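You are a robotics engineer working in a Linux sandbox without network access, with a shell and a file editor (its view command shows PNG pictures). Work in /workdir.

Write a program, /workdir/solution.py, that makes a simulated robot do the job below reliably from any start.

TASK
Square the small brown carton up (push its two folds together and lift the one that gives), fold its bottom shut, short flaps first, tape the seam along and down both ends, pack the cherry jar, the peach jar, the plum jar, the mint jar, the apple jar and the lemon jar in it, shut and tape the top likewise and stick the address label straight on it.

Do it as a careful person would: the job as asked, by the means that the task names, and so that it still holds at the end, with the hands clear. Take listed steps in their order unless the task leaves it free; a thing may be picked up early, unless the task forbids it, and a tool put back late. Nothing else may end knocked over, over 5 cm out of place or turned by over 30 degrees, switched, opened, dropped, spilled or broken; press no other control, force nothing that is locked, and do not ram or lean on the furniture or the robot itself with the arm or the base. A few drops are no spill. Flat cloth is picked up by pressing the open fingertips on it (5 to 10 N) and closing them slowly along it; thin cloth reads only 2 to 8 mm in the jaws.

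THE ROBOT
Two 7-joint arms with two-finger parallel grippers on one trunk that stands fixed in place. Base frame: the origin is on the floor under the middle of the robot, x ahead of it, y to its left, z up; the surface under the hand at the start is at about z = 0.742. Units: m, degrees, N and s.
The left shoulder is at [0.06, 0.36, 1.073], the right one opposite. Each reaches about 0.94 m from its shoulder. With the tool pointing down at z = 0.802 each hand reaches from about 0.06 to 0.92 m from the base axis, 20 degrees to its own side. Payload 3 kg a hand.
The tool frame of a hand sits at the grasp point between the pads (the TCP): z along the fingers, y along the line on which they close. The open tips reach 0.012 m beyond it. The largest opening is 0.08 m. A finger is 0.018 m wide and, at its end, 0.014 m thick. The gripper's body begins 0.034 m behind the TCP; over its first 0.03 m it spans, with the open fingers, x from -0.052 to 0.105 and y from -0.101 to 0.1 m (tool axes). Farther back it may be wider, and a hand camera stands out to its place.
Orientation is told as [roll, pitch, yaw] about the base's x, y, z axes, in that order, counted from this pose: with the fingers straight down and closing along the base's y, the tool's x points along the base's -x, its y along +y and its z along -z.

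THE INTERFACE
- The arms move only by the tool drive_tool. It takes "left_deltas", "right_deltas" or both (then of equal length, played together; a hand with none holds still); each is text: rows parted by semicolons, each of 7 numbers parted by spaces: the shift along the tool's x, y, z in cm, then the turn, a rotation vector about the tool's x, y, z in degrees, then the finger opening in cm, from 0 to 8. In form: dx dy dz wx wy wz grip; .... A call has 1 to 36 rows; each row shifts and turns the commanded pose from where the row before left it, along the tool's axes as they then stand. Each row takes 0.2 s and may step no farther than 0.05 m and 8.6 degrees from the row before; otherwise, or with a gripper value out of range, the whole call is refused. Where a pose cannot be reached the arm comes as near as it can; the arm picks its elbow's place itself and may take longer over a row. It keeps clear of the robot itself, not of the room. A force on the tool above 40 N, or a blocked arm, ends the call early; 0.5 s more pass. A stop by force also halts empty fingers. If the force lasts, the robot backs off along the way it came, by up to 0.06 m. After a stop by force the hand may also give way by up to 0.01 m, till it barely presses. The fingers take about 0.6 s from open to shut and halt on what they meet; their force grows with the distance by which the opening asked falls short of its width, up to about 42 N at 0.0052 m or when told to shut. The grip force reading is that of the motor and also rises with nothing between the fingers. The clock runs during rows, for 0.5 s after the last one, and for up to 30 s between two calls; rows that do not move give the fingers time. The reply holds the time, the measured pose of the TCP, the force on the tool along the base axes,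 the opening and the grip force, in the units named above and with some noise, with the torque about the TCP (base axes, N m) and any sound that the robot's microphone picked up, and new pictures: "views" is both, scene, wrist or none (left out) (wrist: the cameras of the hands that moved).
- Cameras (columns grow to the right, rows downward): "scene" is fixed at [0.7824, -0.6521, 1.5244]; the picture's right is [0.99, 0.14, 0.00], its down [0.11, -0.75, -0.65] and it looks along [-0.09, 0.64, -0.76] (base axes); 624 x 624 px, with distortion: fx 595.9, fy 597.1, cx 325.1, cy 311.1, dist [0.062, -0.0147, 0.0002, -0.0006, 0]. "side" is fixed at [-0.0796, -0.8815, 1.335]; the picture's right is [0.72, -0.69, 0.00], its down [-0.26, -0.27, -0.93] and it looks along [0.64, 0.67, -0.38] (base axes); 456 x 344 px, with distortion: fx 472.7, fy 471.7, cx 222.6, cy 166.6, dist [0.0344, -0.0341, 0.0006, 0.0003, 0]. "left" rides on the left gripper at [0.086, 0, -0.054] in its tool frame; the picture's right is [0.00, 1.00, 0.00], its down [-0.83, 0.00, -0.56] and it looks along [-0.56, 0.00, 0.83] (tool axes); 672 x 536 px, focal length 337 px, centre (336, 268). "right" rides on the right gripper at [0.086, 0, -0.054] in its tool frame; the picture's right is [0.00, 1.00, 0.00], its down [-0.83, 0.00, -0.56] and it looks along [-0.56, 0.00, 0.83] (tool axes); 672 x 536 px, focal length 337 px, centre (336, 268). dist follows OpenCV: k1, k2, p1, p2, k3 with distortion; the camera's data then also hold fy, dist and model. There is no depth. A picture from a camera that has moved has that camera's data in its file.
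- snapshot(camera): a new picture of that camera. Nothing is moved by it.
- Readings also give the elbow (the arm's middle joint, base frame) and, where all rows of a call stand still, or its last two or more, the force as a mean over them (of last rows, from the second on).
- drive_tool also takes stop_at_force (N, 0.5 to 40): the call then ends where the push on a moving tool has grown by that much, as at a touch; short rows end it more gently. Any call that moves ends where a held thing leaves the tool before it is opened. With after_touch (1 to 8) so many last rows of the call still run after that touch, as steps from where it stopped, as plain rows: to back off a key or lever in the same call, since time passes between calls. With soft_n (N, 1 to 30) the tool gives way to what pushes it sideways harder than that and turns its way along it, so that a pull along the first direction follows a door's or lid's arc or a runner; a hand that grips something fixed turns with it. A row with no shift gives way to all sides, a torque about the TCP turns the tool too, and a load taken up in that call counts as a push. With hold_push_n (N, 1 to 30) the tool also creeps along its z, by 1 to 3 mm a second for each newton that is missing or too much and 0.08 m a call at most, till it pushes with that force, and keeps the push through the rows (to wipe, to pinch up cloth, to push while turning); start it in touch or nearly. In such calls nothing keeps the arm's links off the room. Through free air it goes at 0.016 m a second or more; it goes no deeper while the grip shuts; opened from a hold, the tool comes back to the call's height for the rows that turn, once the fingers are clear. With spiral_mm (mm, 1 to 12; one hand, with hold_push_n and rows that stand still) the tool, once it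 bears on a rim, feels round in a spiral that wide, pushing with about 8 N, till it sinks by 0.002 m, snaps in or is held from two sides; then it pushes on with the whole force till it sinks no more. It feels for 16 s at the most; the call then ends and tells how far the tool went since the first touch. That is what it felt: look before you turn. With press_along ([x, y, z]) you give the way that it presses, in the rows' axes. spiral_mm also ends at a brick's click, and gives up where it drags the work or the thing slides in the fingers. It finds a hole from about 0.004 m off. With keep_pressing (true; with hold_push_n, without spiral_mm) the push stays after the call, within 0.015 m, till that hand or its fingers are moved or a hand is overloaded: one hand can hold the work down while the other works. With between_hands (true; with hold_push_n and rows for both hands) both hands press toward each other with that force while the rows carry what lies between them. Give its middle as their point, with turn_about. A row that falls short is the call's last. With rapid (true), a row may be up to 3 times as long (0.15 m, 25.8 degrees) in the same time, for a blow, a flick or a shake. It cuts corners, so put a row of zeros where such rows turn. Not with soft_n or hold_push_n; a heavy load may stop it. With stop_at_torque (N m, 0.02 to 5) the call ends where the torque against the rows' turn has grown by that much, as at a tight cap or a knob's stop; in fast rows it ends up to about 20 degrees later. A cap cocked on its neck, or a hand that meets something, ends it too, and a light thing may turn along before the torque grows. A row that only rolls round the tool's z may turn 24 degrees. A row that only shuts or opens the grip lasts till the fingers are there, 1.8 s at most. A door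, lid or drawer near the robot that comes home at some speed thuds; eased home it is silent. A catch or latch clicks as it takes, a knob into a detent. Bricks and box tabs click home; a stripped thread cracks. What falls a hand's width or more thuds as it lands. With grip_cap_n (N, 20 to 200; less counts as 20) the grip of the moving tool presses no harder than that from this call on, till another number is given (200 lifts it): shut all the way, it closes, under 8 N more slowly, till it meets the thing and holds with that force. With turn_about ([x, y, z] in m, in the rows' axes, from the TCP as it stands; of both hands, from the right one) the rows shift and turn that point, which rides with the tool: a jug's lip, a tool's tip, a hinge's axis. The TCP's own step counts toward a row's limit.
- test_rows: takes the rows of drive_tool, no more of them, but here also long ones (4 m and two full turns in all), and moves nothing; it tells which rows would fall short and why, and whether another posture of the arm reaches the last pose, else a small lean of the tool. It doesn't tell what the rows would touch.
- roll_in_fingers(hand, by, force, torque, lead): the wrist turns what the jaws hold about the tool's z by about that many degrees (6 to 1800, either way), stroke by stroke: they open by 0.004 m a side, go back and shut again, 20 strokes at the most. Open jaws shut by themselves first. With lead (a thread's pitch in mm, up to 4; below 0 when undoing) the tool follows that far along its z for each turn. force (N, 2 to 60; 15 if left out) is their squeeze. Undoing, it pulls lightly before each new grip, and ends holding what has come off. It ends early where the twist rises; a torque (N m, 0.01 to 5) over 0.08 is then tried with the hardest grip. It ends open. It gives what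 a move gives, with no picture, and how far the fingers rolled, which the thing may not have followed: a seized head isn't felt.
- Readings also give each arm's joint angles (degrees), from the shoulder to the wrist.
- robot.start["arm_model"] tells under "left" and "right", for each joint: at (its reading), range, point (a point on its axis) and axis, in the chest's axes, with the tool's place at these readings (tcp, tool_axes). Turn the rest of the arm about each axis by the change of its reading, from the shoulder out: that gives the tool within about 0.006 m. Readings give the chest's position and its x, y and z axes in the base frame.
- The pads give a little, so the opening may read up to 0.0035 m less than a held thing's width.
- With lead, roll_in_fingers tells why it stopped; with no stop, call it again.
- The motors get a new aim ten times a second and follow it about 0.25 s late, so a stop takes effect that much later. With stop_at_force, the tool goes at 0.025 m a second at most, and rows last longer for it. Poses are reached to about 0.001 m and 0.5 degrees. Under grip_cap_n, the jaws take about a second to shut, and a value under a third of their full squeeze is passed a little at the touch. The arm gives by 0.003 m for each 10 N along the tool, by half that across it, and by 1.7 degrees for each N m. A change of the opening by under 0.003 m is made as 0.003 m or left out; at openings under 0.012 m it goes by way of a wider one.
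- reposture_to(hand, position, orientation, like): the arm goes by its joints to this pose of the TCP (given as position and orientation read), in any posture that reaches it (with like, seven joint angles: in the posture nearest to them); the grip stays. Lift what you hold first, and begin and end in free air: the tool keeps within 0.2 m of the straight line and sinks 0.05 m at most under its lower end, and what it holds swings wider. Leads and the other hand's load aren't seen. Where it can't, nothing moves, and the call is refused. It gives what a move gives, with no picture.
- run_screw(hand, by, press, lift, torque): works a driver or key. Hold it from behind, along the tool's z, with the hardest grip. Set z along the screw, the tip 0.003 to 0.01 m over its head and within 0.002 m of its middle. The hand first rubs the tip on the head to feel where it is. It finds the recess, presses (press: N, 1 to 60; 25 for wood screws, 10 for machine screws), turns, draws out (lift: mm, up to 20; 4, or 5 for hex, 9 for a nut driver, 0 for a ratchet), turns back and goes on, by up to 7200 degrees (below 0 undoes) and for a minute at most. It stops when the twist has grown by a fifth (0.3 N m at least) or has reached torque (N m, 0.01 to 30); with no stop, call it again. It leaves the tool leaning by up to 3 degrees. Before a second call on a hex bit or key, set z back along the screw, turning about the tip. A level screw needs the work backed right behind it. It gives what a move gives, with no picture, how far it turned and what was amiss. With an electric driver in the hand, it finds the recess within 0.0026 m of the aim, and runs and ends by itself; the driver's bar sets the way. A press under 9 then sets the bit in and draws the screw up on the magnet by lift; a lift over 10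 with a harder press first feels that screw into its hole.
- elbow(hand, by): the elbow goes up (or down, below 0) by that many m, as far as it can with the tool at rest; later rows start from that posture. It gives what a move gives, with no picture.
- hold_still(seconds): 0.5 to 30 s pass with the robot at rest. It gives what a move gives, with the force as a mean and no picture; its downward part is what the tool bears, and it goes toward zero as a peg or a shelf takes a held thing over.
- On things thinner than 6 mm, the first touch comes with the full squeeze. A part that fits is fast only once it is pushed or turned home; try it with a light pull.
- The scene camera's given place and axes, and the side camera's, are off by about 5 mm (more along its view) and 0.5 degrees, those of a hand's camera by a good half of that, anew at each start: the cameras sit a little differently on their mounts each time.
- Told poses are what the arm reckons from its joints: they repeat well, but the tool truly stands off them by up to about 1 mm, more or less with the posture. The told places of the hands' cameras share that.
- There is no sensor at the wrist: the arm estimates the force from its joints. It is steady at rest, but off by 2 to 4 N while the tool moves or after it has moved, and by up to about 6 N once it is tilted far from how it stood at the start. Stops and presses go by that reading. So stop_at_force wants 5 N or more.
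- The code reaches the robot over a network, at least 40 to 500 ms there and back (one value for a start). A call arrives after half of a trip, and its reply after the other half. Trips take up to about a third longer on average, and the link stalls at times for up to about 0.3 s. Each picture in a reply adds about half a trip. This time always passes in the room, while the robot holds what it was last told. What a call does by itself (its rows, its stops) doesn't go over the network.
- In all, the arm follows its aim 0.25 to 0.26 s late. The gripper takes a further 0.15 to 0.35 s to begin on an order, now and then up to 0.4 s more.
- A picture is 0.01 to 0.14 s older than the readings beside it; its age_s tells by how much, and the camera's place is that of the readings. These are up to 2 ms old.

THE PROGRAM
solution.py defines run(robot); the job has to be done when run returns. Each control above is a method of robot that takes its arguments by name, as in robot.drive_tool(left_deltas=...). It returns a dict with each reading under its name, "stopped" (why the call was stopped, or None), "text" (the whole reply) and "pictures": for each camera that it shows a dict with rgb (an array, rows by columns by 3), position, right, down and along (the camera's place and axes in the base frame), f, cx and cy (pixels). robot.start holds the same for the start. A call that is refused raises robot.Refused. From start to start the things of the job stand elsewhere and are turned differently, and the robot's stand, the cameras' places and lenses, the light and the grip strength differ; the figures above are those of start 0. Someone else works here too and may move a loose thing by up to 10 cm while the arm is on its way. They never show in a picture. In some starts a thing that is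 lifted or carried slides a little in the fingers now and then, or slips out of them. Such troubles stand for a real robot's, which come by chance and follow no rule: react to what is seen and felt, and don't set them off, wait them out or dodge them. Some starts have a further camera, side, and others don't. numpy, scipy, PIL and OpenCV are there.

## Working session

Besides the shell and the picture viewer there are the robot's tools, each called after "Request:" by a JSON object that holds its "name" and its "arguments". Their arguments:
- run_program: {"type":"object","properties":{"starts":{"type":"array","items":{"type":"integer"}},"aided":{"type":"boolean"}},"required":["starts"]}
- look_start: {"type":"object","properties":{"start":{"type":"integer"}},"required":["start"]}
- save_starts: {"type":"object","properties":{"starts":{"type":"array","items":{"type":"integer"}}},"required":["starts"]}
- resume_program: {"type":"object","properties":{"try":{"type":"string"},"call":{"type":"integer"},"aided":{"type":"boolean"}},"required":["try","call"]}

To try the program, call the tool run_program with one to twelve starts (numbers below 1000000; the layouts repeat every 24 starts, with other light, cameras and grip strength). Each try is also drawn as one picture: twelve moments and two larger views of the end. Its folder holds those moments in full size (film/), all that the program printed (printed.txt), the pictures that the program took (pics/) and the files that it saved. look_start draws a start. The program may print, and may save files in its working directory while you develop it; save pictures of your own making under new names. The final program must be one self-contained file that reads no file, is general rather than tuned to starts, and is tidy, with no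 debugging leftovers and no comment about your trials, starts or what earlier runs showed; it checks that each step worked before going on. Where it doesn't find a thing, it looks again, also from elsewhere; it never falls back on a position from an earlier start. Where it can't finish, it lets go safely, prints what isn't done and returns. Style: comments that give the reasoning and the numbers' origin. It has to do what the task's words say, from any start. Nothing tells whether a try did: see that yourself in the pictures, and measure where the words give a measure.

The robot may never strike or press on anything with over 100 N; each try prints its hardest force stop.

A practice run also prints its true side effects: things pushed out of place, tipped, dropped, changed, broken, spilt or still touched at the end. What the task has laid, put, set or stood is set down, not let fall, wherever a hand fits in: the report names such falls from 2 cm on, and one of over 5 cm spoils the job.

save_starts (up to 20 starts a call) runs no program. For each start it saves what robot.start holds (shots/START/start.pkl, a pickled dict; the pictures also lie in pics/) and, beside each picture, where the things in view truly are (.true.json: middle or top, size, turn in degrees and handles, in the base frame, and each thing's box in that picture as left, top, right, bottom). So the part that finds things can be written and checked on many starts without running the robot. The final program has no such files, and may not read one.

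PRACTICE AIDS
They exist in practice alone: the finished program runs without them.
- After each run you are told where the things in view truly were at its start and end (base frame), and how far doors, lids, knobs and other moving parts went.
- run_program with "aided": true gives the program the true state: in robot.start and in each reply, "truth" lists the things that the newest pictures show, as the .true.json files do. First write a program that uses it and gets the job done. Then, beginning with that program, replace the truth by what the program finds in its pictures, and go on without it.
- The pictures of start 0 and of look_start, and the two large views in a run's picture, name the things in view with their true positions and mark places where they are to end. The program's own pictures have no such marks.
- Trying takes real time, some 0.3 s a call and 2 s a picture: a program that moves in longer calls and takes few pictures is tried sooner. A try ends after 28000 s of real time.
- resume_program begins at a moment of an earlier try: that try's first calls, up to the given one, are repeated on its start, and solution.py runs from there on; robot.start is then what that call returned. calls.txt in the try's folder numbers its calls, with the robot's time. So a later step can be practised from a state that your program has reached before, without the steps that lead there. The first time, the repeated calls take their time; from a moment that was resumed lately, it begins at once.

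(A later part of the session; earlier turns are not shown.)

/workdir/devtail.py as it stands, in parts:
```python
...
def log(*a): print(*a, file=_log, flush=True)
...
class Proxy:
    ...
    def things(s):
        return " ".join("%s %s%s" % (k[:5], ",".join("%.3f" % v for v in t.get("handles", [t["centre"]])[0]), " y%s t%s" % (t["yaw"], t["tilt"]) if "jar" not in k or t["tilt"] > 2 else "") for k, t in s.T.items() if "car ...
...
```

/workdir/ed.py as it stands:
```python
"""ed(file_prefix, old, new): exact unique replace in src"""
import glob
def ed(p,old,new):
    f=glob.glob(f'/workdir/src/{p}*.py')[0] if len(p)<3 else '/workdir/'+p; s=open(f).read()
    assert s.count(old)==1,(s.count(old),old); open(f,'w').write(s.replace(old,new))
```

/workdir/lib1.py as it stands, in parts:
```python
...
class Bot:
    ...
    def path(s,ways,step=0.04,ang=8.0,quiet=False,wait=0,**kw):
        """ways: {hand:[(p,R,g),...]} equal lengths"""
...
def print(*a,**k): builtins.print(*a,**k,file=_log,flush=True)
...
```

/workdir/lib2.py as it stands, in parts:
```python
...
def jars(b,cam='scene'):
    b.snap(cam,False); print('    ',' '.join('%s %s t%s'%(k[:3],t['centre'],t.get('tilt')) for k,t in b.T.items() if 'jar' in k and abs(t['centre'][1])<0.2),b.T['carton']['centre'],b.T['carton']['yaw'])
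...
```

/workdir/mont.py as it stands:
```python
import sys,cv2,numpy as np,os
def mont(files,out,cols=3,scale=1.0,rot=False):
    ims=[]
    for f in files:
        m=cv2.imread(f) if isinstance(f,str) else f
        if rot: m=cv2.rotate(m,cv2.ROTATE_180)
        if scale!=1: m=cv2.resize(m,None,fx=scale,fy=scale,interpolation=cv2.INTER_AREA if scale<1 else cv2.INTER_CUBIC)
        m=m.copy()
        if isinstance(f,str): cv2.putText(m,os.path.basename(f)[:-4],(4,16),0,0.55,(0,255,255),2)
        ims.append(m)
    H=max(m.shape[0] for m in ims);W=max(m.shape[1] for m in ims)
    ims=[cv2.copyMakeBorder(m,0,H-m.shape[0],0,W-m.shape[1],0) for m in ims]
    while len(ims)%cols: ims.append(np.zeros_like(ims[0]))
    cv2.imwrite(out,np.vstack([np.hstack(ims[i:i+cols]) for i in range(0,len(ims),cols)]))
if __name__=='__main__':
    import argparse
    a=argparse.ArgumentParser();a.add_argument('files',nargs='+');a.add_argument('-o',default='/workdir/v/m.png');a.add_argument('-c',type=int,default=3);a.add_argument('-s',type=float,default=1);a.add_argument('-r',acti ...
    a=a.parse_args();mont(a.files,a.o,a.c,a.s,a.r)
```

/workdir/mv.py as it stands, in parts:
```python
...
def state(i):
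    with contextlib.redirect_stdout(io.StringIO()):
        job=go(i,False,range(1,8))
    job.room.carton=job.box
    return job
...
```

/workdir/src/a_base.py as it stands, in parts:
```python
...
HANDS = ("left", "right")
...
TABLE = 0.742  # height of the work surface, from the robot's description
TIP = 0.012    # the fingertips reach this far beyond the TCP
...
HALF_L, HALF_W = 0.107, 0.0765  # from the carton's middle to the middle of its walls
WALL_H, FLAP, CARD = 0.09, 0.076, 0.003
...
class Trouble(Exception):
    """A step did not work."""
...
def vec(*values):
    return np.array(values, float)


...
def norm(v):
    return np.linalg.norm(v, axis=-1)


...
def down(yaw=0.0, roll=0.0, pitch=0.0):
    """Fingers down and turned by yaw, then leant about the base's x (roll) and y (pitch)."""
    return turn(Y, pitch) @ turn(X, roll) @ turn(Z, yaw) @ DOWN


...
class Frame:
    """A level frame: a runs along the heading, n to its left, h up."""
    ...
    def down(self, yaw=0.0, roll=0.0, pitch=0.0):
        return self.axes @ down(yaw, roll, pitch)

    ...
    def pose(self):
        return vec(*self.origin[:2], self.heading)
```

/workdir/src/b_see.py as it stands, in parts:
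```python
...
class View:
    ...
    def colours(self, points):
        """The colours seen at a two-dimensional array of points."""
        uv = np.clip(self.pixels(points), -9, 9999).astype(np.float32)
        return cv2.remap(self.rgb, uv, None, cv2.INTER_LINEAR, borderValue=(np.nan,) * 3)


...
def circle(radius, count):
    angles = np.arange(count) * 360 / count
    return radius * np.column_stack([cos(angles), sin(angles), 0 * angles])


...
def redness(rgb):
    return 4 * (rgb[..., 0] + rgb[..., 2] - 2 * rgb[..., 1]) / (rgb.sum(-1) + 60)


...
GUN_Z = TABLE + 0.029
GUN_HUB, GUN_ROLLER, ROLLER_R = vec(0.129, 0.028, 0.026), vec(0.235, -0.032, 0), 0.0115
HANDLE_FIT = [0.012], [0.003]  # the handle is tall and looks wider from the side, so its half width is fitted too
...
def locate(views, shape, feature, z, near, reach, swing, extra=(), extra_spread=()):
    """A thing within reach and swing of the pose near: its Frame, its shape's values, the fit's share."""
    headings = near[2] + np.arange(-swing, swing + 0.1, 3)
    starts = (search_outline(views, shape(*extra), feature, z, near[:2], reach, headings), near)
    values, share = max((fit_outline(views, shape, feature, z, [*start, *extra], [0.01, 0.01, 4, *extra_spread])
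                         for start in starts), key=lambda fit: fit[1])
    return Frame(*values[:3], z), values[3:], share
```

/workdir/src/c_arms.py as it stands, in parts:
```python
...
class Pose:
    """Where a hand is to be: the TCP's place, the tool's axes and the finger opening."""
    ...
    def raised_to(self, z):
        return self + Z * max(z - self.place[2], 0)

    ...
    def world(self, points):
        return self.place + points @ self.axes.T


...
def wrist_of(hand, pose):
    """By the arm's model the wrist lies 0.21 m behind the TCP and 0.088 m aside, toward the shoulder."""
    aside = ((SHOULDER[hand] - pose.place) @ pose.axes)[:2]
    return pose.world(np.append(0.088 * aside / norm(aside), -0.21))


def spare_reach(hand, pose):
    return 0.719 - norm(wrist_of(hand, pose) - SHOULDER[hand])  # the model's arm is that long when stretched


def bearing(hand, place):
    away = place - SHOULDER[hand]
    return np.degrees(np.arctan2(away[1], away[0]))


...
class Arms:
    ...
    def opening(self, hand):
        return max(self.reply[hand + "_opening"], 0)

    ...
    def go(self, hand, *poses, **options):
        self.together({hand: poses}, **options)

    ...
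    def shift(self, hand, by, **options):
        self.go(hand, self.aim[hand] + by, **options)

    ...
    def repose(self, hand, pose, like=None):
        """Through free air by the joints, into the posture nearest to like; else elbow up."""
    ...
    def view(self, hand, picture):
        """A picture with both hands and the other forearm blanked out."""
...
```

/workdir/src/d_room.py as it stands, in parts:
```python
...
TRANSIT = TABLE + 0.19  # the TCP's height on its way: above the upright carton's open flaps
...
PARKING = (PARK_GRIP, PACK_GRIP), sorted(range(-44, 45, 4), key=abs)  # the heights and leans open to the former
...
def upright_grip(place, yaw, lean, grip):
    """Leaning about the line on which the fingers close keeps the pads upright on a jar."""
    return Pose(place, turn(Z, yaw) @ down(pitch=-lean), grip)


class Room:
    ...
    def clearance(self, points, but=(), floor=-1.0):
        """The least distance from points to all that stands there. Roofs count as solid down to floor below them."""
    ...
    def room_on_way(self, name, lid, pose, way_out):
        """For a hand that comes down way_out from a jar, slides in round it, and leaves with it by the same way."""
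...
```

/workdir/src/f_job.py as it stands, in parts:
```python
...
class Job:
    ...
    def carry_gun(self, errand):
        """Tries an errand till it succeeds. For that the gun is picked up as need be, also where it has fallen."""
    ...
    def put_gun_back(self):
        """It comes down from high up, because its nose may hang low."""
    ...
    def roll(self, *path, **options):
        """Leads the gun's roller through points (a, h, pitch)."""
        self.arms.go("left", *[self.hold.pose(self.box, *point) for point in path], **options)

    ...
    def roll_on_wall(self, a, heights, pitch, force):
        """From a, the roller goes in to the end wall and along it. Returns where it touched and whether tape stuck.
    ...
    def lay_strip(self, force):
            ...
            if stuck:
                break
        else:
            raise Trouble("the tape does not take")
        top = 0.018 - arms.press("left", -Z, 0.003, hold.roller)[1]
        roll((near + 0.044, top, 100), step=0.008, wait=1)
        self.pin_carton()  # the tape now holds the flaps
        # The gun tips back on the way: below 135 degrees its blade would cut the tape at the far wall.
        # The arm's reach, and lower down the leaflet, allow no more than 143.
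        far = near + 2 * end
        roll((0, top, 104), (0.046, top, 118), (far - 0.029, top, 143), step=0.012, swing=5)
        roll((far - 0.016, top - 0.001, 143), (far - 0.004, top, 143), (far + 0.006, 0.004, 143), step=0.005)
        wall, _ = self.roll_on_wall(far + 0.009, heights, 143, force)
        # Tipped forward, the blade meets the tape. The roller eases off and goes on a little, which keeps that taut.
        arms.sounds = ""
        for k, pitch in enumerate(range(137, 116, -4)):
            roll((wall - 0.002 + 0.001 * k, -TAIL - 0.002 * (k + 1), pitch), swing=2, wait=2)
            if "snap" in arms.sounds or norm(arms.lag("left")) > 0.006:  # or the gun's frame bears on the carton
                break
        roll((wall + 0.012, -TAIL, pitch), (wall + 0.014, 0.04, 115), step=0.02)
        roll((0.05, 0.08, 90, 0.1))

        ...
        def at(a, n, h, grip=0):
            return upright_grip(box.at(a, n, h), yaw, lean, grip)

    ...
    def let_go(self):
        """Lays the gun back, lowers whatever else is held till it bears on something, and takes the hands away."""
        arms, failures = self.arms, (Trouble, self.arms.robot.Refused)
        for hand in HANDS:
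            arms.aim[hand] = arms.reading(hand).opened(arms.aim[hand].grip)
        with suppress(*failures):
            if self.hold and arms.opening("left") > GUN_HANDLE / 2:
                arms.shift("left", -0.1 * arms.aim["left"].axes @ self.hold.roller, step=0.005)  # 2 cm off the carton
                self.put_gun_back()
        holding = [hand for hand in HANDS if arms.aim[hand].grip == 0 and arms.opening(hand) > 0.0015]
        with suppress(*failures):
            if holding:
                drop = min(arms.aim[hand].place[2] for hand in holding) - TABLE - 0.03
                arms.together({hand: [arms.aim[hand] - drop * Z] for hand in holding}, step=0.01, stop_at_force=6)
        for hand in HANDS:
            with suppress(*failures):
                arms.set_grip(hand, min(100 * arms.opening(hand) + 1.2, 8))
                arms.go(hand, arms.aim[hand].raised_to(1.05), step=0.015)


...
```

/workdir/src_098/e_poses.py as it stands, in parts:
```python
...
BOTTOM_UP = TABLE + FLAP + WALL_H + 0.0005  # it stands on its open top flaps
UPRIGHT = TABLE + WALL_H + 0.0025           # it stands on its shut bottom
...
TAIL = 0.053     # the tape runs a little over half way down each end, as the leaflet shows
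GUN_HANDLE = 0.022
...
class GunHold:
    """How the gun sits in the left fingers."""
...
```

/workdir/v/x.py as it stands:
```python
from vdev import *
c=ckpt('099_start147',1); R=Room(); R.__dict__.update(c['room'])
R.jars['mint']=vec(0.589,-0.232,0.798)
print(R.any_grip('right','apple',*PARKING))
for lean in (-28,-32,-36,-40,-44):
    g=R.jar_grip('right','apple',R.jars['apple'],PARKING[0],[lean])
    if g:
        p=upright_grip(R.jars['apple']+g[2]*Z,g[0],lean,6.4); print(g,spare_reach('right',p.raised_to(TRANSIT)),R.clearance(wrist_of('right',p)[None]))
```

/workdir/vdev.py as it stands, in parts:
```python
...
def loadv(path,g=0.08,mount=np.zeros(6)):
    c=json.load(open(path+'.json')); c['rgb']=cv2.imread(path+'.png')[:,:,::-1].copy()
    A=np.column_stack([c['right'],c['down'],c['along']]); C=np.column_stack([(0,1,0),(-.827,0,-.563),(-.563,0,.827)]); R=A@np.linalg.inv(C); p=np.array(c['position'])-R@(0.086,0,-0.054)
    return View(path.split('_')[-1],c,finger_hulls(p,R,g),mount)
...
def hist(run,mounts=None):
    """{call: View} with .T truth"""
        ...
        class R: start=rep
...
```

```bash
cd /workdir; cat >> v/x.py <<'EOF'
lid=R.jars['apple']
for lean in (-24,-28,-32,-36):
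  for h in PARKING[0]:
    for tw in (0,7.5,165,172.5,180,187.5):
        yaw=bearing('right',lid)+tw; p=upright_grip(lid+h*Z,yaw,lean*(1 if tw>90 else -1),6.4)
        print(lean,h,tw,'room %.1f spare %.1f wrist %.1f'%(1000*R.room_on_way('apple',lid,p,0*Z),1000*spare_reach('right',p.raised_to(TRANSIT)),1000*R.clearance(wrist_of('right',p)[None])),end=' | ')
    print()
EOF
python3 - < v/x.py | tail -8
```

```text
-24 -0.008 0 room 0.0 spare 10.0 wrist 129.1 | -24 -0.008 7.5 room 0.0 spare 9.4 wrist 129.5 | -24 -0.008 165 room 0.0 spare 7.4 wrist 131.0 | -24 -0.008 172.5 room 0.0 spare 9.4 wrist 129.5 | -24 -0.008 180 room 0.0 spare 10.0 wrist 129.1 | -24 -0.008 187.5 room 11.0 spare 9.4 wrist 129.5 | 
-24 0.004 0 room 0.0 spare 10.0 wrist 141.1 | -24 0.004 7.5 room 0.0 spare 9.4 wrist 141.5 | -24 0.004 165 room 0.0 spare 7.4 wrist 143.0 | -24 0.004 172.5 room 0.0 spare 9.4 wrist 141.5 | -24 0.004 180 room 6.2 spare 10.0 wrist 141.1 | -24 0.004 187.5 room 17.4 spare 9.4 wrist 141.5 | 
-28 -0.008 0 room 0.0 spare 20.6 wrist 117.1 | -28 -0.008 7.5 room 0.0 spare 19.9 wrist 117.8 | -28 -0.008 165 room 0.0 spare 17.8 wrist 119.7 | -28 -0.008 172.5 room 0.0 spare 19.9 wrist 117.8 | -28 -0.008 180 room 2.4 spare 20.6 wrist 117.1 | -28 -0.008 187.5 room 13.5 spare 19.9 wrist 117.8 | 
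-28 0.004 0 room 0.0 spare 20.6 wrist 129.1 | -28 0.004 7.5 room 0.0 spare 19.9 wrist 129.8 | -28 0.004 165 room 0.0 spare 17.8 wrist 131.6 | -28 0.004 172.5 room 0.0 spare 19.9 wrist 129.8 | -28 0.004 180 room 8.8 spare 20.6 wrist 129.1 | -28 0.004 187.5 room 19.9 spare 19.9 wrist 129.8 | 
-32 -0.008 0 room 0.0 spare 30.2 wrist 104.4 | -32 -0.008 7.5 room 0.0 spare 29.4 wrist 105.3 | -32 -0.008 165 room 0.0 spare 27.1 wrist 107.8 | -32 -0.008 172.5 room 0.0 spare 29.4 wrist 105.2 | -32 -0.008 180 room 4.8 spare 30.2 wrist 104.4 | -32 -0.008 187.5 room 16.0 spare 29.4 wrist 105.3 | 
-32 0.004 0 room 0.0 spare 30.2 wrist 116.3 | -32 0.004 7.5 room 0.0 spare 29.4 wrist 117.3 | -32 0.004 165 room 0.0 spare 27.1 wrist 119.7 | -32 0.004 172.5 room 0.1 spare 29.4 wrist 117.1 | -32 0.004 180 room 11.2 spare 30.2 wrist 116.3 | -32 0.004 187.5 room 22.4 spare 29.4 wrist 117.3 | 
-36 -0.008 0 room 0.0 spare 38.6 wrist 90.3 | -36 -0.008 7.5 room 0.0 spare 37.8 wrist 91.6 | -36 -0.008 165 room 0.0 spare 35.4 wrist 94.8 | -36 -0.008 172.5 room 0.0 spare 37.8 wrist 91.5 | -36 -0.008 180 room 7.2 spare 38.6 wrist 90.3 | -36 -0.008 187.5 room 18.3 spare 37.8 wrist 91.6 | 
-36 0.004 0 room 0.0 spare 38.6 wrist 102.3 | -36 0.004 7.5 room 0.0 spare 37.8 wrist 103.6 | -36 0.004 165 room 0.0 spare 35.4 wrist 106.6 | -36 0.004 172.5 room 2.4 spare 37.8 wrist 103.4 | -36 0.004 180 room 13.6 spare 38.6 wrist 102.3 | -36 0.004 187.5 room 24.7 spare 37.8 wrist 103.6 | 
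```

```bash
cd /workdir; python3 -c "
import cv2,numpy as np
from mont import mont
ims=[cv2.imread('runs/098_start146/pics/%s_left.png'%k) for k in (474,476,480,482)]
mont(ims,'v/m.png',cols=2,scale=0.75,rot=False)"
```

```text
(no output)
```

View /workdir/v/m.png

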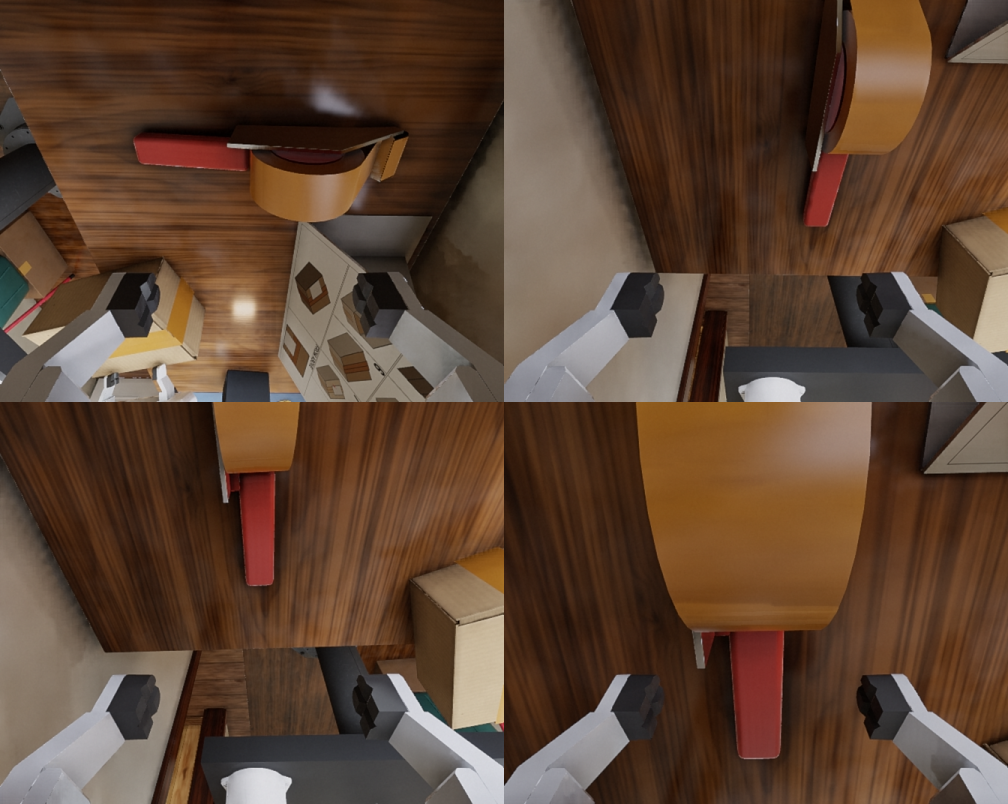

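```bash
cd /workdir; python3 - <<'EOF'
from ed import ed
ed('d','''[None]) - 0.065) / 3''','''[None]) - 0.07) / 3''')
EOF
cat > v/x.py <<'EOF'
from vdev import *
end=HALF_L + CARD / 2 + ROLLER_R
for z in (BOTTOM_UP,UPRIGHT):
  for x,y in ((0.613,-0.01),(0.613,0.02),(0.613,0.06),(0.625,0.02),(0.635,0.02)):
    box=Frame(x,y,20,z); out=[]
    for askew,slid in ((0,0),(12,0.004)):
        H=GunHold(); H.slid=slid
        for p in (143,140,137):
            H.askew=0; a=spare_reach('left',H.pose(box,end+0.012,-0.011,p)); b=spare_reach('left',H.pose(box,end+0.012,-TAIL,p))
            H.askew=askew; c=spare_reach('left',H.pose(box,end-0.007,-TAIL,p))
            out.append('%d: %.0f %.0f %.0f'%(p,a*1000,b*1000,c*1000))
    print(round(z,3),x,y,' | '.join(out))
EOF
python3 - < v/x.py; grep -n "lay_strip\|roll_on_wall\|LOC\|TRUTH" runs/099_start153/log.txt | tail -32 | cut -c1-200
```

```text
0.908 0.613 -0.01 143: 21 20 36 | 140: 29 28 45 | 137: 37 37 53 | 143: 18 17 28 | 140: 26 26 36 | 137: 35 34 45
0.908 0.613 0.02 143: 24 23 40 | 140: 33 32 49 | 137: 41 41 58 | 143: 22 20 31 | 140: 30 29 40 | 137: 39 38 49
0.908 0.613 0.06 143: 27 26 43 | 140: 36 35 52 | 137: 44 44 61 | 143: 24 23 34 | 140: 33 32 43 | 137: 42 41 52
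0.908 0.625 0.02 143: 13 11 28 | 140: 21 20 37 | 137: 29 29 46 | 143: 10 8 19 | 140: 18 17 28 | 137: 27 26 37
0.908 0.635 0.02 143: 3 1 18 | 140: 11 10 27 | 137: 19 19 36 | 143: -0 -2 10 | 140: 8 7 18 | 137: 17 16 27
0.834 0.613 -0.01 143: 17 12 28 | 140: 26 21 37 | 137: 35 30 47 | 143: 14 9 19 | 140: 23 19 28 | 137: 33 28 38
0.834 0.613 0.02 143: 21 15 32 | 140: 30 25 42 | 137: 39 34 51 | 143: 18 13 23 | 140: 27 22 32 | 137: 36 32 42
0.834 0.613 0.06 143: 23 18 35 | 140: 33 28 45 | 137: 42 38 55 | 143: 21 15 25 | 140: 30 25 35 | 137: 40 35 45
0.834 0.625 0.02 143: 9 3 20 | 140: 18 13 30 | 137: 27 23 39 | 143: 6 1 11 | 140: 15 10 20 | 137: 25 20 30
0.834 0.635 0.02 143: -1 -6 11 | 140: 8 3 20 | 137: 17 13 30 | 143: -4 -9 1 | 140: 5 1 10 | 137: 15 10 20
93:      TRUTH box 0.6450 0.0445 0.7795 psi 87.3 age 0 ctn [0.648, 0.111, 0.744] y-93.0 t0 babo 0 riwa 27 bawa 153 lebo 0 bato 0 leto 0 lewa 27
94:  LOC find_lying:1041 lying_outline 0.6442 0.0382 -2.8 [28.1] share 0.60
95:      TRUTH box 0.6450 0.0445 0.7795 psi 87.3 age 0 ctn [0.648, 0.111, 0.744] y-93.0 t0 babo 0 riwa 27 bawa 153 lebo 0 bato 0 leto 0 lewa 27
96:  LOC find_lying:1041 lying_outline 0.6645 0.0682 -2.7 [43.4] share 0.45
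97:      TRUTH box 0.6450 0.0445 0.7795 psi 87.3 age 0 ctn [0.648, 0.111, 0.744] y-93.0 t0 babo 0 riwa 27 bawa 153 lebo 0 bato 0 leto 0 lewa 27
98:    TRUTH box 0.6450 0.0445 0.7795 psi 87.3 age 0 ctn [0.648, 0.111, 0.744] y-93.0 t0 babo 0 riwa 27 bawa 153 lebo 0 bato 0 leto 0 lewa 27
123:    TRUTH box 0.6115 0.0155 0.8630 psi 17.1 age 0 ctn [0.635, -0.058, 0.863] y17.0 t90 ribo 0 babo -9 riwa 90 bawa 90 lebo 0 lewa 90 frto 1 frbo -12
129:  LOC look_at_open_box:1092 rim_outline 0.6108 0.0155 17.0 [11.2 -0.2] share 0.90
134:  LOC find_box:1068 top_outline 0.6079 0.0166 17.0 [-82.1 -80.1   0. ] share 0.77
135:      TRUTH box 0.6105 0.0170 0.8630 psi 16.8 age 0 ctn [0.633, -0.056, 0.863] y17.0 t90 ribo 0 babo -84 riwa 90 bawa 90 lebo 0 lewa 90 frbo -82
136:    TRUTH box 0.6105 0.0170 0.8630 psi 16.8 age 0 ctn [0.633, -0.056, 0.863] y17.0 t90 ribo 0 babo -84 riwa 90 bawa 90 lebo 0 lewa 90 frbo -82
145:  LOC find_box:1068 top_outline 0.6062 0.0145 17.2 [-81.7 -79.7   0.2] share 0.75
146:      TRUTH box 0.6090 0.0155 0.8630 psi 17.2 age 0 ctn [0.632, -0.058, 0.863] y17.0 t90 ribo 61 babo -84 riwa 90 bawa 90 lebo 61 lewa 90 frbo -82
156:  LOC find_box:1068 top_outline 0.6186 0.0161 17.5 [ 90.  -85.6   6.8] share 1.00
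157:      TRUTH box 0.6110 0.0145 0.8630 psi 18.9 age 7 ctn [0.635, -0.062, 0.863] y17.0 t90 ribo 90 babo 90 bawa 91 lebo 90 bato -0 lewa 89 frbo -82
167:  LOC find_box:1068 top_outline 0.6224 0.0175 17.9 [86.8 86.5  0.1] share 0.97
168:      TRUTH box 0.6215 0.0180 0.8630 psi 18.0 age 0 ctn [0.644, -0.055, 0.863] y18.0 t90 ribo 90 babo 90 riwa 89 bawa 91 lebo 90 lewa 89 frbo 90
169:    TRUTH box 0.6215 0.0180 0.8630 psi 18.0 age 0 ctn [0.644, -0.055, 0.863] y18.0 t90 ribo 90 babo 90 riwa 89 bawa 91 lebo 90 lewa 89 frbo 90
174:  LOC find_gun:1465 gun_outline 0.6677 0.4114 2.0 [0.011] share 0.84
176:  LOC find_gun:1465 gun_outline 0.6691 0.4126 1.8 [0.011] share 1.00
189:176 roll_on_wall:1565  |l 0.428,-0.057,1.024 lag 0.3,-0.2,-0.3 F 0,-2,-2 g21.9/24 q16,-4,29,142,143,38,-171 K0 ROL -0.2,0.2,-0.5 T-0.37 
190:177 roll_on_wall:1565  |l 0.434,-0.056,1.024 lag 0.3,-0.5,-0.6 F -2,-1,-4 g21.9/24 q16,-4,28,142,142,38,-170 K0 ROL -1.5,-0.3,-1.4 T-0.12 
191:178 roll_on_wall:1565  |l 0.437,-0.054,1.024 lag -0.8,-0.8,-0.7 F -5,-2,-3 g22.2/24 q16,-3,28,142,142,38,-169 K0 ROL -3.8,-0.4,-2.0 T0.45 
199:186 lay_strip:1592  |l 0.531,-0.024,1.116 lag -0.3,-0.2,-0.4 F 0,-1,-1 g21.9/24 q13,-3,19,130,107,44,-117 K0 ROL 0.4,0.2,-0.4 T-0.46 
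200:187 lay_strip:1592  |l 0.532,-0.023,1.115 lag 0.4,0.3,1.2 F 1,-1,5 g21.9/24 q13,-3,19,130,107,44,-117 K0 ROL 1.7,-0.1,1.2 T-0.34 heard: rip 
201:188 lay_strip:1592  |l 0.531,-0.023,1.115 lag 0.0,0.4,2.0 F 1,-1,8 g21.9/24 q13,-3,19,130,107,44,-117 K0 ROL 1.5,0.2,2.0 T-0.37 
208:195 roll_on_wall:1565  |l 0.869,0.086,1.038 lag 0.1,0.7,0.1 F 1,-1,-3 g21.9/24 q3,66,9,41,76,74,-50 K0 ROL 0.6,0.3,-0.2 T-0.29 
209:196 roll_on_wall:1565  |l 0.866,0.085,1.037 lag 0.7,1.2,-0.0 F 2,-1,-2 g21.9/24 q3,64,9,44,76,74,-52 K0 ROL 2.3,0.8,-1.3 T-0.75 
210:197 roll_on_wall:1565  |l 0.863,0.085,1.037 lag 0.6,1.1,-0.4 F 3,-1,-1 g22.2/24 q3,63,9,46,76,73,-53 K0 ROL 2.6,0.5,-2.1 T-0.87 
230:  LOC find_box:1068 top_outline 0.6233 0.0173 18.0 [81.4 83.   1.1] share 0.76
231:      TRUTH box 0.6235 0.0180 0.8630 psi 18.0 age 0 ctn [0.646, -0.056, 0.863] y18.0 t90 ribo 90 babo 90 riwa 89 bawa 91 lebo 90 lewa 89 frbo 90
239:    TRUTH box 0.6235 0.0180 0.8630 psi 18.0 age 0 ctn [0.646, -0.056, 0.863] y18.0 t90 ribo 90 babo 90 riwa 89 bawa 91 lebo 90 leto -1 lewa 89 frbo 90
```

```bash
cd /workdir; cat > /tmp/e1.py <<'EOF'
from ed import ed
ed('f','''        # The arm's reach, and lower down the leaflet, allow no more than 143.
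        far = near + 2 * end
        roll((0, top, 104), (0.046, top, 118), (far - 0.029, top, 143), step=0.012, swing=5)
        roll((far - 0.016, top - 0.001, 143), (far - 0.004, top, 143), (far + 0.006, 0.004, 143), step=0.005)
        wall, _ = self.roll_on_wall(far + 0.009, heights, 143, force)
''','''        # The leaflet allows no more than 143, and each degree takes 3 mm of the arm's reach.
        far = near + 2 * end
        back = np.clip(141 + spare_reach("left", hold.pose(self.box, far + 0.012, -TAIL, 143)) / 0.003, 137, 143)
        roll((0, top, 104), (0.046, top, 118), (far - 0.029, top, back), step=0.012, swing=5)
        roll((far - 0.016, top - 0.001, back), (far - 0.004, top, back), (far + 0.006, 0.004, back), step=0.005)
        wall, _ = self.roll_on_wall(far + 0.009, heights, back, force)
''')
ed('f','''        with suppress(*failures):
            if self.hold and arms.opening("left") > GUN_HANDLE / 2:
                arms.shift("left", -0.1 * arms.aim["left"].axes @ self.hold.roller, step=0.005)  # 2 cm off the carton
                self.put_gun_back()
''','''        if self.hold and arms.opening("left") > GUN_HANDLE / 2:
            with suppress(*failures):
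                arms.shift("left", -0.1 * arms.aim["left"].axes @ self.hold.roller, step=0.005)  # 2 cm off the carton
            with suppress(*failures):
                self.put_gun_back()
''')
EOF
python3 /tmp/e1.py; cat > v/x.py <<'EOF'
from vdev import *
d='/workdir/runs/098_start146/pics/'
print(sorted(os.path.basename(f) for f in glob.glob(d+'4*left.png'))) if (os:=__import__('os')) else 0
def test(ks,near):
    V=[loadv(d+'%03d_left'%k) for k in ks]
    gun,_,share=locate(V,gun_outline,redness,GUN_Z,near,0.2,180,*HANDLE_FIT)
    hub=gun.world(GUN_HUB+circle(0.028,12)[None]); h=gun.world(np.array([[(a,0,0.018) for a in np.linspace(-0.04,0.04,9)]]))
    print(ks,gun.pose,'share %.2f'%share,'hub',[np.nanmedian(redness(v.colours(hub))).round(2) for v in V],'handle',[np.nanmedian(redness(v.colours(h))).round(2) for v in V])
    return gun
g=test((474,476),(0.7,0.35,0)); g=test((478,480),g.pose); g=test((482,),g.pose)
fs=[int(os.path.basename(f)[:3]) for f in sorted(glob.glob(d+'*left.png'))]; print(fs)
EOF
python3 - < v/x.py; cat runs/098_start146/printed.txt | cut -c1-200
```

```text
['412_left.png', '414_left.png', '416_left.png', '418_left.png', '424_left.png', '429_left.png', '474_left.png', '476_left.png', '478_left.png', '480_left.png', '482_left.png']
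(474, 476) [ 0.7423  0.3369 -2.0157] share 0.40 hub [np.float32(0.38), np.float32(0.34)] handle [np.float32(1.21), np.float32(1.21)]
(478, 480) [ 0.7389  0.3334 -0.9728] share 0.39 hub [np.float32(0.07), np.float32(0.06)] handle [np.float32(1.28), np.float32(1.12)]
(482,) [   0.7342    0.3292 -180.2994] share 1.00 hub [np.float32(nan)] handle [np.float32(1.02)]
[0, 4, 8, 12, 21, 39, 58, 77, 111, 119, 129, 155, 157, 160, 162, 167, 173, 230, 234, 261, 268, 275, 291, 307, 379, 388, 412, 414, 416, 418, 424, 429, 474, 476, 478, 480, 482]
Stopped: stopped in row 8 (left hand): the arm was blocked (forearm on something outside); the commanded pose is now the measured one. Not done: tape the top; stick the label on.
```

```bash
cd /workdir; cat > v/x.py <<'EOF'
from vdev import *
import os,re
out=[]
for run in sorted(glob.glob('/workdir/runs/083_*')+glob.glob('/workdir/runs/078_*')):
    r=run.split('/')[-1]
    try: H=hist(r)
    except Exception as e: continue
    L=open(run+'/log.txt').read().split('\n'); n=0; vals=[]
    for l in L:
        m=re.match(r'(\d+) ',l)
        if m: n=int(m[1])
        m=re.match(r'  LOC find_gun:\d+ gun_outline (\S+) (\S+) (\S+) .*share (\S+)',l)
        if m and n+1 in H and float(m[4])>0.5:
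            g=Frame(*map(float,m.groups()[:3]),GUN_Z); v=H[n+1]
            vals.append([np.nanmedian(redness(v.colours(g.world(GUN_HUB+circle(rr,12)[None])))) for rr in (0.018,0.028)]+[np.nanmedian(redness(v.colours(g.world(GUN_HUB+circle(0.044,12)[None])))),np.nanmedian(redness(v.colours(g.world(vec(-0.05,0.05,-0.029)+circle(0.02,12)[None]))))])
    if vals: print(r,np.nanmin(vals,0).round(2),np.nanmax(vals,0).round(2),len(vals),np.isnan(vals).sum(0))
EOF
python3 - < v/x.py
```

```text
083_start108 [1.29 1.24 0.02 0.12] [1.33 1.32 0.03 0.18] 4 [0 0 0 0]
083_start109 [1.34 1.29 0.   0.2 ] [1.38 1.39 0.03 0.23] 4 [0 0 0 0]
083_start110 [ 1.26  1.31 -0.08  0.17] [ 1.31  1.35 -0.02  0.32] 4 [0 0 0 0]
083_start111 [ 1.32  1.25 -0.05  0.16] [ 1.36  1.28 -0.    0.27] 4 [0 0 0 0]
083_start112 [ 1.07  1.07 -0.35  0.1 ] [ 1.15  1.11 -0.3   0.14] 4 [0 0 0 0]
083_start113 [ 1.38  1.31 -0.08  0.17] [ 1.4   1.37 -0.03  0.2 ] 4 [0 0 0 0]
083_start114 [ 1.14  1.11 -0.3   0.15] [ 1.24  1.21 -0.26  0.3 ] 4 [0 0 0 0]
083_start115 [ 1.32  1.28 -0.01  0.11] [1.36 1.34 0.   0.14] 4 [0 0 0 0]
083_start116 [ 1.3   1.28 -0.03  0.21] [1.35 1.31 0.02 0.31] 4 [0 0 0 0]
083_start117 [ 1.32  1.26 -0.05  0.23] [ 1.37  1.34 -0.02  0.45] 4 [0 0 0 0]
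083_start118 [ 1.17  1.23 -0.04  0.16] [1.38 1.36 0.01 0.26] 4 [0 0 0 0]
083_start119 [ 1.2   1.09 -0.27  0.2 ] [ 1.22  1.15 -0.23  0.5 ] 4 [0 0 0 0]
```

```bash
cd /workdir; cat > /tmp/e1.py <<'EOF'
from ed import ed
ed('b','''def hub_rim(picture):''','''def redness_round(views, place, radius):
    """The gun's red parts give over 1, wood 0.1 to 0.5 and the tape less."""
    return np.nanmedian([redness(view.colours(place + circle(radius, 12)[None])) for view in views])


def hub_rim(picture):''')
ed('f','''        """Tells whether it is seen where it was last. One that has fallen may point any way."""
        gun, _, found = locate(views, gun_outline, redness, GUN_Z, self.room.gun.pose, 0.2, 180, *HANDLE_FIT)
        if found < share:
            return False
        gun.heading = (gun.heading + 180) % 360 - 180
        stays, self.room.gun = norm(gun.origin - self.room.gun.origin) < 0.015, gun
        return stays
''','''        """Tells whether it is seen to lie where it was last. One that has fallen may point any way."""
        gun, _, found = locate(views, gun_outline, redness, GUN_Z, self.room.gun.pose, 0.2, 180, *HANDLE_FIT)
        lies = redness_round(views, gun.at(*GUN_HUB), 0.028) > 0.75
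        if self.gun_home and not lies and redness_round(views, gun.origin, 0.006) > 0.75:
            self.tip_gun(views, gun)
        if found < share or not lies:
            return False
        gun.heading = (gun.heading + 180) % 360 - 180
        stays, self.room.gun = norm(gun.origin - self.room.gun.origin) < 0.015, gun
        return stays

    def tip_gun(self, views, handle):
        """It has landed on edge, its roll 0.11 m high. Pushed to its left up there, it drops back on its plate."""
        ways = [Frame(*handle.origin[:2], (handle.heading + flip) % 360 - 180, TABLE) for flip in (0, 180)]
        gun = min(ways, key=lambda gun: np.nan_to_num(redness_round(views, gun.at(0.125, 0, 0.105), 0.015), nan=1))
        beside, past = (Pose(gun.at(0.12, n, 0.085 + TIP), gun.down(90), 0) for n in (-0.06, 0.028))
        self.arms.repose("left", beside + 0.15 * Z)
        self.arms.go("left", beside, past, past + 0.1 * Z, step=0.008)
        self.room.gun = Frame(*gun.at(0, 0.06)[:2], gun.heading, GUN_Z)
''')
EOF
python3 /tmp/e1.py; grep -n "418\|419" runs/098_start146/calls.txt; cat > exp.py <<'EOF'
arms.mounts={h:np.zeros(6) for h in HANDS}
job.gun_home=Frame(0.7,0.40,0,GUN_Z); job.room.gun=Frame(*arms.aim["left"].place[:2],0,GUN_Z); job.box=Frame(0.613,0.02,20,UPRIGHT); job.work=job.box
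log(arms.aim["left"].place, P.things())
job.carry_gun(job.put_gun_back)
log(P.state(), P.things())
raise Trouble("exp end")
EOF
EXP=exp.py ./mk 0
```

```text
418:418 866.4 s drive_tool
419:419 867.9 s drive_tool
```

Request:
{"name": "resume_program", "arguments": {"try": "098_start146", "call": 419, "aided": true}}

```text
start 146: the program ran to its end; ended at 878 s after 6 calls; force stops 0; side effects: gift carton front top is still touched; picture: runs/100_start146/film.png
truly, at the start (base frame, m): small brown carton middle [0.644, 0.108, 0.744], turned -89.0 degrees; cherry jar middle [0.597, 0.316, 0.77], turned 15.0 degrees; small brown carton inside top [0.604, 0.107, 0.82], turned -89.0 degrees; peach jar middle [0.686, 0.281, 0.77], turned -89.0 degrees; plum jar middle [0.786, 0.285, 0.77], turned -80.0 degrees; mint jar middle [0.66, -0.287, 0.77], turned -102.0 degrees; apple jar middle [0.563, -0.225, 0.77], turned 66.0 degrees; lemon jar middle [0.804, -0.217, 0.77], turned -120.0 degrees; address label middle [0.769, -0.335, 0.817], turned -98.0 degrees; small brown carton right bottom flap middle [0.567, -0.074, 0.746], turned to -0.0 degrees (shut 90.0, open 0.0); small brown carton back bottom flap middle [0.563, -0.044, 0.753], turned to 0.0 degrees (shut 90.0, open 0.0); small brown carton left bottom flap middle [0.563, 0.136, 0.75], turned to 0.0 degrees (shut 90.0, open 0.0); small brown carton right wall middle [0.647, -0.073, 0.746], turned to 2.0 degrees (shut 90.0, open 0.0); small brown carton front bottom flap middle [0.56, 0.106, 0.744], turned to 0.0 degrees (shut 90.0, open 0.0); small brown carton back wall middle [0.646, -0.042, 0.753], turned to 178.0 degrees (shut 90.0, open 0.0); small brown carton left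 wall middle [0.643, 0.138, 0.75], turned to 2.0 degrees (shut 90.0, open 0.0)
truly, at the end (base frame, m): small brown carton middle [0.622, -0.043, 0.789], turned -160.0 degrees; cherry jar middle [0.6, 0.003, 0.773], turned 27.0 degrees; small brown carton inside top [0.595, 0.029, 0.75], turned -160.0 degrees; peach jar middle [0.581, 0.054, 0.773], turned -74.0 degrees; plum jar middle [0.621, 0.091, 0.777], turned -59.0 degrees; mint jar middle [0.643, 0.03, 0.777], turned -89.0 degrees; apple jar middle [0.562, -0.036, 0.777], turned -133.0 degrees; lemon jar middle [0.539, 0.024, 0.777], turned 53.0 degrees; address label middle [0.769, -0.335, 0.817], turned -98.0 degrees; small brown carton front top flap middle [0.608, -0.007, 0.835], turned to 90.2 degrees (shut 90.0, open 0.0); small brown carton left top flap middle [0.658, 0.052, 0.831], turned to 89.9 degrees (shut 90.0, open 0.0); small brown carton back top flap middle [0.579, 0.065, 0.835], turned to 90.2 degrees (shut 90.0, open 0.0); small brown carton front bottom flap middle [0.608, -0.007, 0.744], turned to 90.0 degrees (shut 90.0, open 0.0); small brown carton left wall middle [0.694, 0.066, 0.789], turned to 89.1 degrees (shut 90.0, open 0.0); small brown carton left bottom flap middle [0.658, 0.052, 0.747], turned to 89.7 degrees (shut 90.0, open 0.0); small brown carton back bottom flap middle [0.579, 0.065, 0.744], turned to 90.0 degrees (shut 90.0, open 0.0)
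truly, parts that move: small brown carton right bottom flap turns from 90 (shut) to 0 (open) degrees: -0 at the start, -0 to 111.2 on the way, 89.7 at the end; small brown carton back bottom flap turns from 90 (shut) to 0 (open) degrees: 0 at the start, -149 to 90.3 on the way, 90 at the end; small brown carton left bottom flap turns from 90 (shut) to 0 (open) degrees: 0 at the start, 0 to 109.5 on the way, 89.7 at the end; small brown carton right wall turns from 90 (shut) to 0 (open) degrees: 2 at the start, 2 to 135 on the way, 89.1 at the end; small brown carton front bottom flap turns from 90 (shut) to 0 (open) degrees: 0 at the start, -148.7 to 90.3 on the way, 90 at the end; small brown carton back wall turns from 90 (shut) to 0 (open) degrees: 178 at the start, 45 to 178 on the way, 90.8 at the end; small brown carton left wall turns from 90 (shut) to 0 (open) degrees: 2 at the start, 2 to 135 on the way, 89.1 at the end; small brown carton left top flap turns from 90 (shut) to 0 (open) degrees: 0 at the start, -0.9 to 103.3 on the way, 89.9 at the end
```

```bash
cd /workdir; cat runs/100_start146/log.txt | cut -c1-250
```

```text
[0.7665 0.415  1.0006] cherr 0.600,0.003,0.773 peach 0.581,0.054,0.773 plum  0.621,0.091,0.777 mint  0.643,0.030,0.777 apple 0.562,-0.036,0.777 lemon 0.539,0.024,0.777 addre 0.769,-0.335,0.817 y-98.0 t0
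1 grip_gun:1513 RP |l 0.807,0.365,0.981 lag 0.5,-0.1,-0.5 F -0,1,-0 g79.4/0 q0,42,-1,70,0,68,-91 
3 grip_gun:1513 RP |l 0.816,0.414,0.981 lag -0.2,-0.6,-0.5 F -1,2,-0 g79.4/0 q-22,48,29,64,-22,72,-175 
  LOC find_gun:1488 gun_outline 0.7426 0.3365 -1.7 [0.02] share 0.37
== TROUBLE it found no way there; nothing moved ['<module>:4', 'carry_gun:1539', 'grip_gun:1515', 'find_gun:1491', 'tip_gun:1503', 'repose:679', 'call:1951', 'call:67', '_answer:53']
    TRUTH box 0.5940 0.0290 0.7890 psi 20.3 age 0 ctn [0.622, -0.043, 0.789] y-160.0 t90 frto 90 rito 90 leto 90 bato 90 frbo 90 riwa 89 ribo 90 lewa 89
    cherr 0.600,0.003,0.773 peach 0.581,0.054,0.773 plum  0.621,0.091,0.777 mint  0.643,0.030,0.777 apple 0.562,-0.036,0.777 lemon 0.539,0.024,0.777 addre 0.769,-0.335,0.817 y-98.0 t0
```

```bash
cd /workdir; cat > /tmp/e1.py <<'EOF'
from ed import ed
ed('f','''        beside, past = (Pose(gun.at(0.12, n, 0.085 + TIP), gun.down(90), 0) for n in (-0.06, 0.028))
        self.arms.repose("left", beside + 0.15 * Z)
        self.arms.go("left", beside, past, past + 0.1 * Z, step=0.008)
''','''        lean = np.interp(gun.at(0.125, 0)[0], [0.7, 0.9], [0, -32])  # far out only a leaning hand gets there
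        beside, past = (upright_grip(gun.at(0.125, n, 0.09 + TIP), -180, lean, 0) for n in (-0.065, 0.024))
        self.arms.repose("left", beside + 0.1 * Z)
        self.arms.go("left", beside, past, past + 0.1 * Z, step=0.008)
''')
EOF
python3 /tmp/e1.py; EXP=exp.py ./mk 0
```

```text
(no output)
```

Request:
{"name": "resume_program", "arguments": {"try": "098_start146", "call": 419, "aided": true}}

```text
start 146: the program ran to its end; ended at 956 s after 32 calls; force stops 0; side effects: gift carton front top is still touched; gift gun is still touched; picture: runs/101_start146/film.png
truly, at the start (base frame, m): small brown carton middle [0.644, 0.108, 0.744], turned -89.0 degrees; cherry jar middle [0.597, 0.316, 0.77], turned 15.0 degrees; small brown carton inside top [0.604, 0.107, 0.82], turned -89.0 degrees; peach jar middle [0.686, 0.281, 0.77], turned -89.0 degrees; plum jar middle [0.786, 0.285, 0.77], turned -80.0 degrees; mint jar middle [0.66, -0.287, 0.77], turned -102.0 degrees; apple jar middle [0.563, -0.225, 0.77], turned 66.0 degrees; lemon jar middle [0.804, -0.217, 0.77], turned -120.0 degrees; address label middle [0.769, -0.335, 0.817], turned -98.0 degrees; small brown carton right bottom flap middle [0.567, -0.074, 0.746], turned to -0.0 degrees (shut 90.0, open 0.0); small brown carton back bottom flap middle [0.563, -0.044, 0.753], turned to 0.0 degrees (shut 90.0, open 0.0); small brown carton left bottom flap middle [0.563, 0.136, 0.75], turned to 0.0 degrees (shut 90.0, open 0.0); small brown carton right wall middle [0.647, -0.073, 0.746], turned to 2.0 degrees (shut 90.0, open 0.0); small brown carton front bottom flap middle [0.56, 0.106, 0.744], turned to 0.0 degrees (shut 90.0, open 0.0); small brown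 carton back wall middle [0.646, -0.042, 0.753], turned to 178.0 degrees (shut 90.0, open 0.0); small brown carton left wall middle [0.643, 0.138, 0.75], turned to 2.0 degrees (shut 90.0, open 0.0)
truly, at the end (base frame, m): small brown carton middle [0.622, -0.042, 0.789], turned -160.0 degrees; address label middle [0.769, -0.335, 0.817], turned -98.0 degrees; small brown carton front top flap middle [0.609, -0.007, 0.835], turned to 90.1 degrees (shut 90.0, open 0.0); red tape gun middle [0.75, 0.476, 0.789], turned 57.0 degrees; small brown carton left top flap middle [0.659, 0.053, 0.831], turned to 89.7 degrees (shut 90.0, open 0.0); small brown carton back top flap middle [0.58, 0.065, 0.835], turned to 90.1 degrees (shut 90.0, open 0.0); small brown carton front bottom flap middle [0.609, -0.007, 0.744], turned to 90.0 degrees (shut 90.0, open 0.0); small brown carton right wall middle [0.494, -0.008, 0.789], turned to 89.0 degrees (shut 90.0, open 0.0); small brown carton left wall middle [0.694, 0.067, 0.789], turned to 89.0 degrees (shut 90.0, open 0.0); small brown carton back wall middle [0.566, 0.101, 0.789], turned to 91.0 degrees (shut 90.0, open 0.0); carton leaflet middle [0.974, 0.02, 0.875], turned -90.0 degrees; label feeder middle [0.795, -0.339, 0.779], turned -98.0 degrees
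truly, parts that move: small brown carton right bottom flap turns from 90 (shut) to 0 (open) degrees: -0 at the start, -0 to -0 on the way, -0 at the end; small brown carton back bottom flap turns from 90 (shut) to 0 (open) degrees: 0 at the start, 0 to 90 on the way, 90 at the end; small brown carton left bottom flap turns from 90 (shut) to 0 (open) degrees: 0 at the start, 0 to 0 on the way, 0 at the end; small brown carton right wall turns from 90 (shut) to 0 (open) degrees: 2 at the start, 2 to 89.1 on the way, 89 at the end; small brown carton front bottom flap turns from 90 (shut) to 0 (open) degrees: 0 at the start, 0 to 90 on the way, 90 at the end; small brown carton back wall turns from 90 (shut) to 0 (open) degrees: 178 at the start, 90.9 to 178 on the way, 91 at the end; small brown carton left wall turns from 90 (shut) to 0 (open) degrees: 2 at the start, 2 to 89.1 on the way, 89 at the end; small brown carton front top flap turns from 90 (shut) to 0 (open) degrees: 90.2 at the start, 90.1 to 90.2 on the way, 90.1 at the end
```

```bash
cd /workdir; cat runs/101_start146/log.txt | cut -c1-220
```

```text
[0.7665 0.415  1.0006] addre 0.769,-0.335,0.817 y-98.0 t0 red t 0.734,0.332,0.760 y0.0 t90
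1 grip_gun:1514 RP |l 0.807,0.365,0.981 lag 0.5,-0.1,-0.5 F -0,1,-0 g79.4/0 q0,42,-1,70,0,68,-91 
3 grip_gun:1514 RP |l 0.817,0.414,0.981 lag 0.4,-0.9,-0.1 F 0,-0,-0 g79.4/0 q-21,48,28,64,-21,73,-175 
  LOC find_gun:1488 gun_outline 0.7427 0.3379 -2.1 [0.019] share 0.36
5 tip_gun:1504 RP |l 0.865,0.269,0.943 lag -0.2,0.5,-0.7 F -0,-0,0 g79.4/0 q7,44,-0,81,-6,28,-169 
6 tip_gun:1505  |l 0.868,0.358,0.928 lag -0.6,0.5,-0.6 F 1,1,-2 g0.0/22 q-3,45,4,82,-6,26,-176 
7 tip_gun:1505  |l 0.868,0.358,0.943 lag -0.8,0.5,-0.6 F -0,-1,0 g0.0/22 q-4,44,5,82,-6,28,-176 
8 grip_gun:1514 RP |l 0.743,0.348,0.981 lag -0.6,0.5,0.0 F 1,2,-3 g0.0/22 q2,28,-1,93,0,59,-91 
10 grip_gun:1514 RP |l 0.755,0.398,0.981 lag -0.3,0.3,-0.1 F -2,1,-1 g0.0/21 q-20,32,21,88,-13,61,-178 
  LOC find_gun:1488 gun_outline 0.7628 0.3904 20.4 [0.004] share 0.38
12 grip_gun:1514 RP |l 0.803,0.346,0.981 lag -0.3,0.6,-0.5 F -2,0,-1 g0.0/22 q-0,41,2,72,-1,67,-90 
14 grip_gun:1514 RP |l 0.815,0.395,0.981 lag 0.2,-0.3,0.0 F -1,-0,-1 g0.0/22 q-19,47,26,65,-20,72,-176 
  LOC find_gun:1488 gun_outline 0.7451 0.3613 25.7 [0.017] share 0.38
16 tip_gun:1504 RP |l 0.886,0.356,0.945 lag -0.0,-0.7,0.7 F -2,1,-1 g0.0/22 q-7,48,10,74,-12,33,-174 
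17 tip_gun:1505  |l 0.847,0.437,0.929 lag -0.4,0.1,0.7 F 0,1,-1 g0.0/22 q-17,43,13,87,-11,27,-180 
18 tip_gun:1505  |l 0.847,0.437,0.944 lag -0.2,0.2,0.1 F 1,-0,-2 g0.0/22 q-17,41,14,87,-11,28,-180 
19 grip_gun:1514 RP |l 0.758,0.379,0.980 lag -0.4,-0.5,-0.6 F -2,0,-2 g0.0/23 q-0,31,-1,88,1,61,-66 
21 grip_gun:1514 RP |l 0.746,0.428,0.981 lag -0.1,-0.1,-0.2 F -1,0,0 g0.0/22 q-13,30,9,91,-5,60,-157 
  LOC find_gun:1488 gun_outline 0.7281 0.3886 45.4 [0.017] share 0.40
23 tip_gun:1504 RP |l 0.862,0.431,0.944 lag -0.0,-0.4,0.3 F -1,0,-0 g0.0/22 q-24,49,27,74,-25,44,-174 
24 tip_gun:1505  |l 0.799,0.494,0.929 lag 0.1,-0.6,0.4 F -0,1,-2 g0.0/22 q-36,41,30,92,-25,35,-177 
25 tip_gun:1505  |l 0.798,0.494,0.945 lag -0.4,-0.1,0.5 F -0,0,-1 g0.0/22 q-36,40,30,92,-24,36,-178 
26 grip_gun:1514 RP |l 0.777,0.452,0.981 lag -0.1,-0.4,0.0 F 1,1,-1 g0.0/22 q-8,36,1,80,-1,64,-52 
28 grip_gun:1514 RP |l 0.748,0.495,0.981 lag -0.3,0.3,0.3 F -1,0,0 g0.0/22 q-13,32,3,87,-2,61,-145 
  LOC find_gun:1488 gun_outline 0.7098 0.4029 56.3 [0.013] share 0.37
30 tip_gun:1504 RP |l 0.834,0.470,0.944 lag 0.6,-0.4,-0.1 F -1,-1,0 g0.0/22 q-30,48,31,75,-27,51,-176 
31 tip_gun:1505  |l 0.798,0.493,0.844 lag 39.3,-27.4,-84.3 F 1,0,-1 g0.0/22 q-34,51,28,86,-30,38,-175 STOP stopped in row 21 (left hand): the arm was blocked; the commanded pose is now the measured one
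== TROUBLE stopped in row 21 (left hand): the arm was blocked; the commanded pose is now the measured one ['<module>:4', 'carry_gun:1540', 'grip_gun:1516', 'find_gun:1491', 'tip_gun:1505', 'go:606', 'together:630', 'note
    TRUTH box 0.5940 0.0295 0.7890 psi 20.6 age 0 ctn [0.622, -0.042, 0.789] y-160.0 t90 frto 90 leto 90 bato 90 frbo 90 riwa 89 lewa 89 bawa 91
    addre 0.769,-0.335,0.817 y-98.0 t0 red t 0.704,0.397,0.763 y57.0 t74
```

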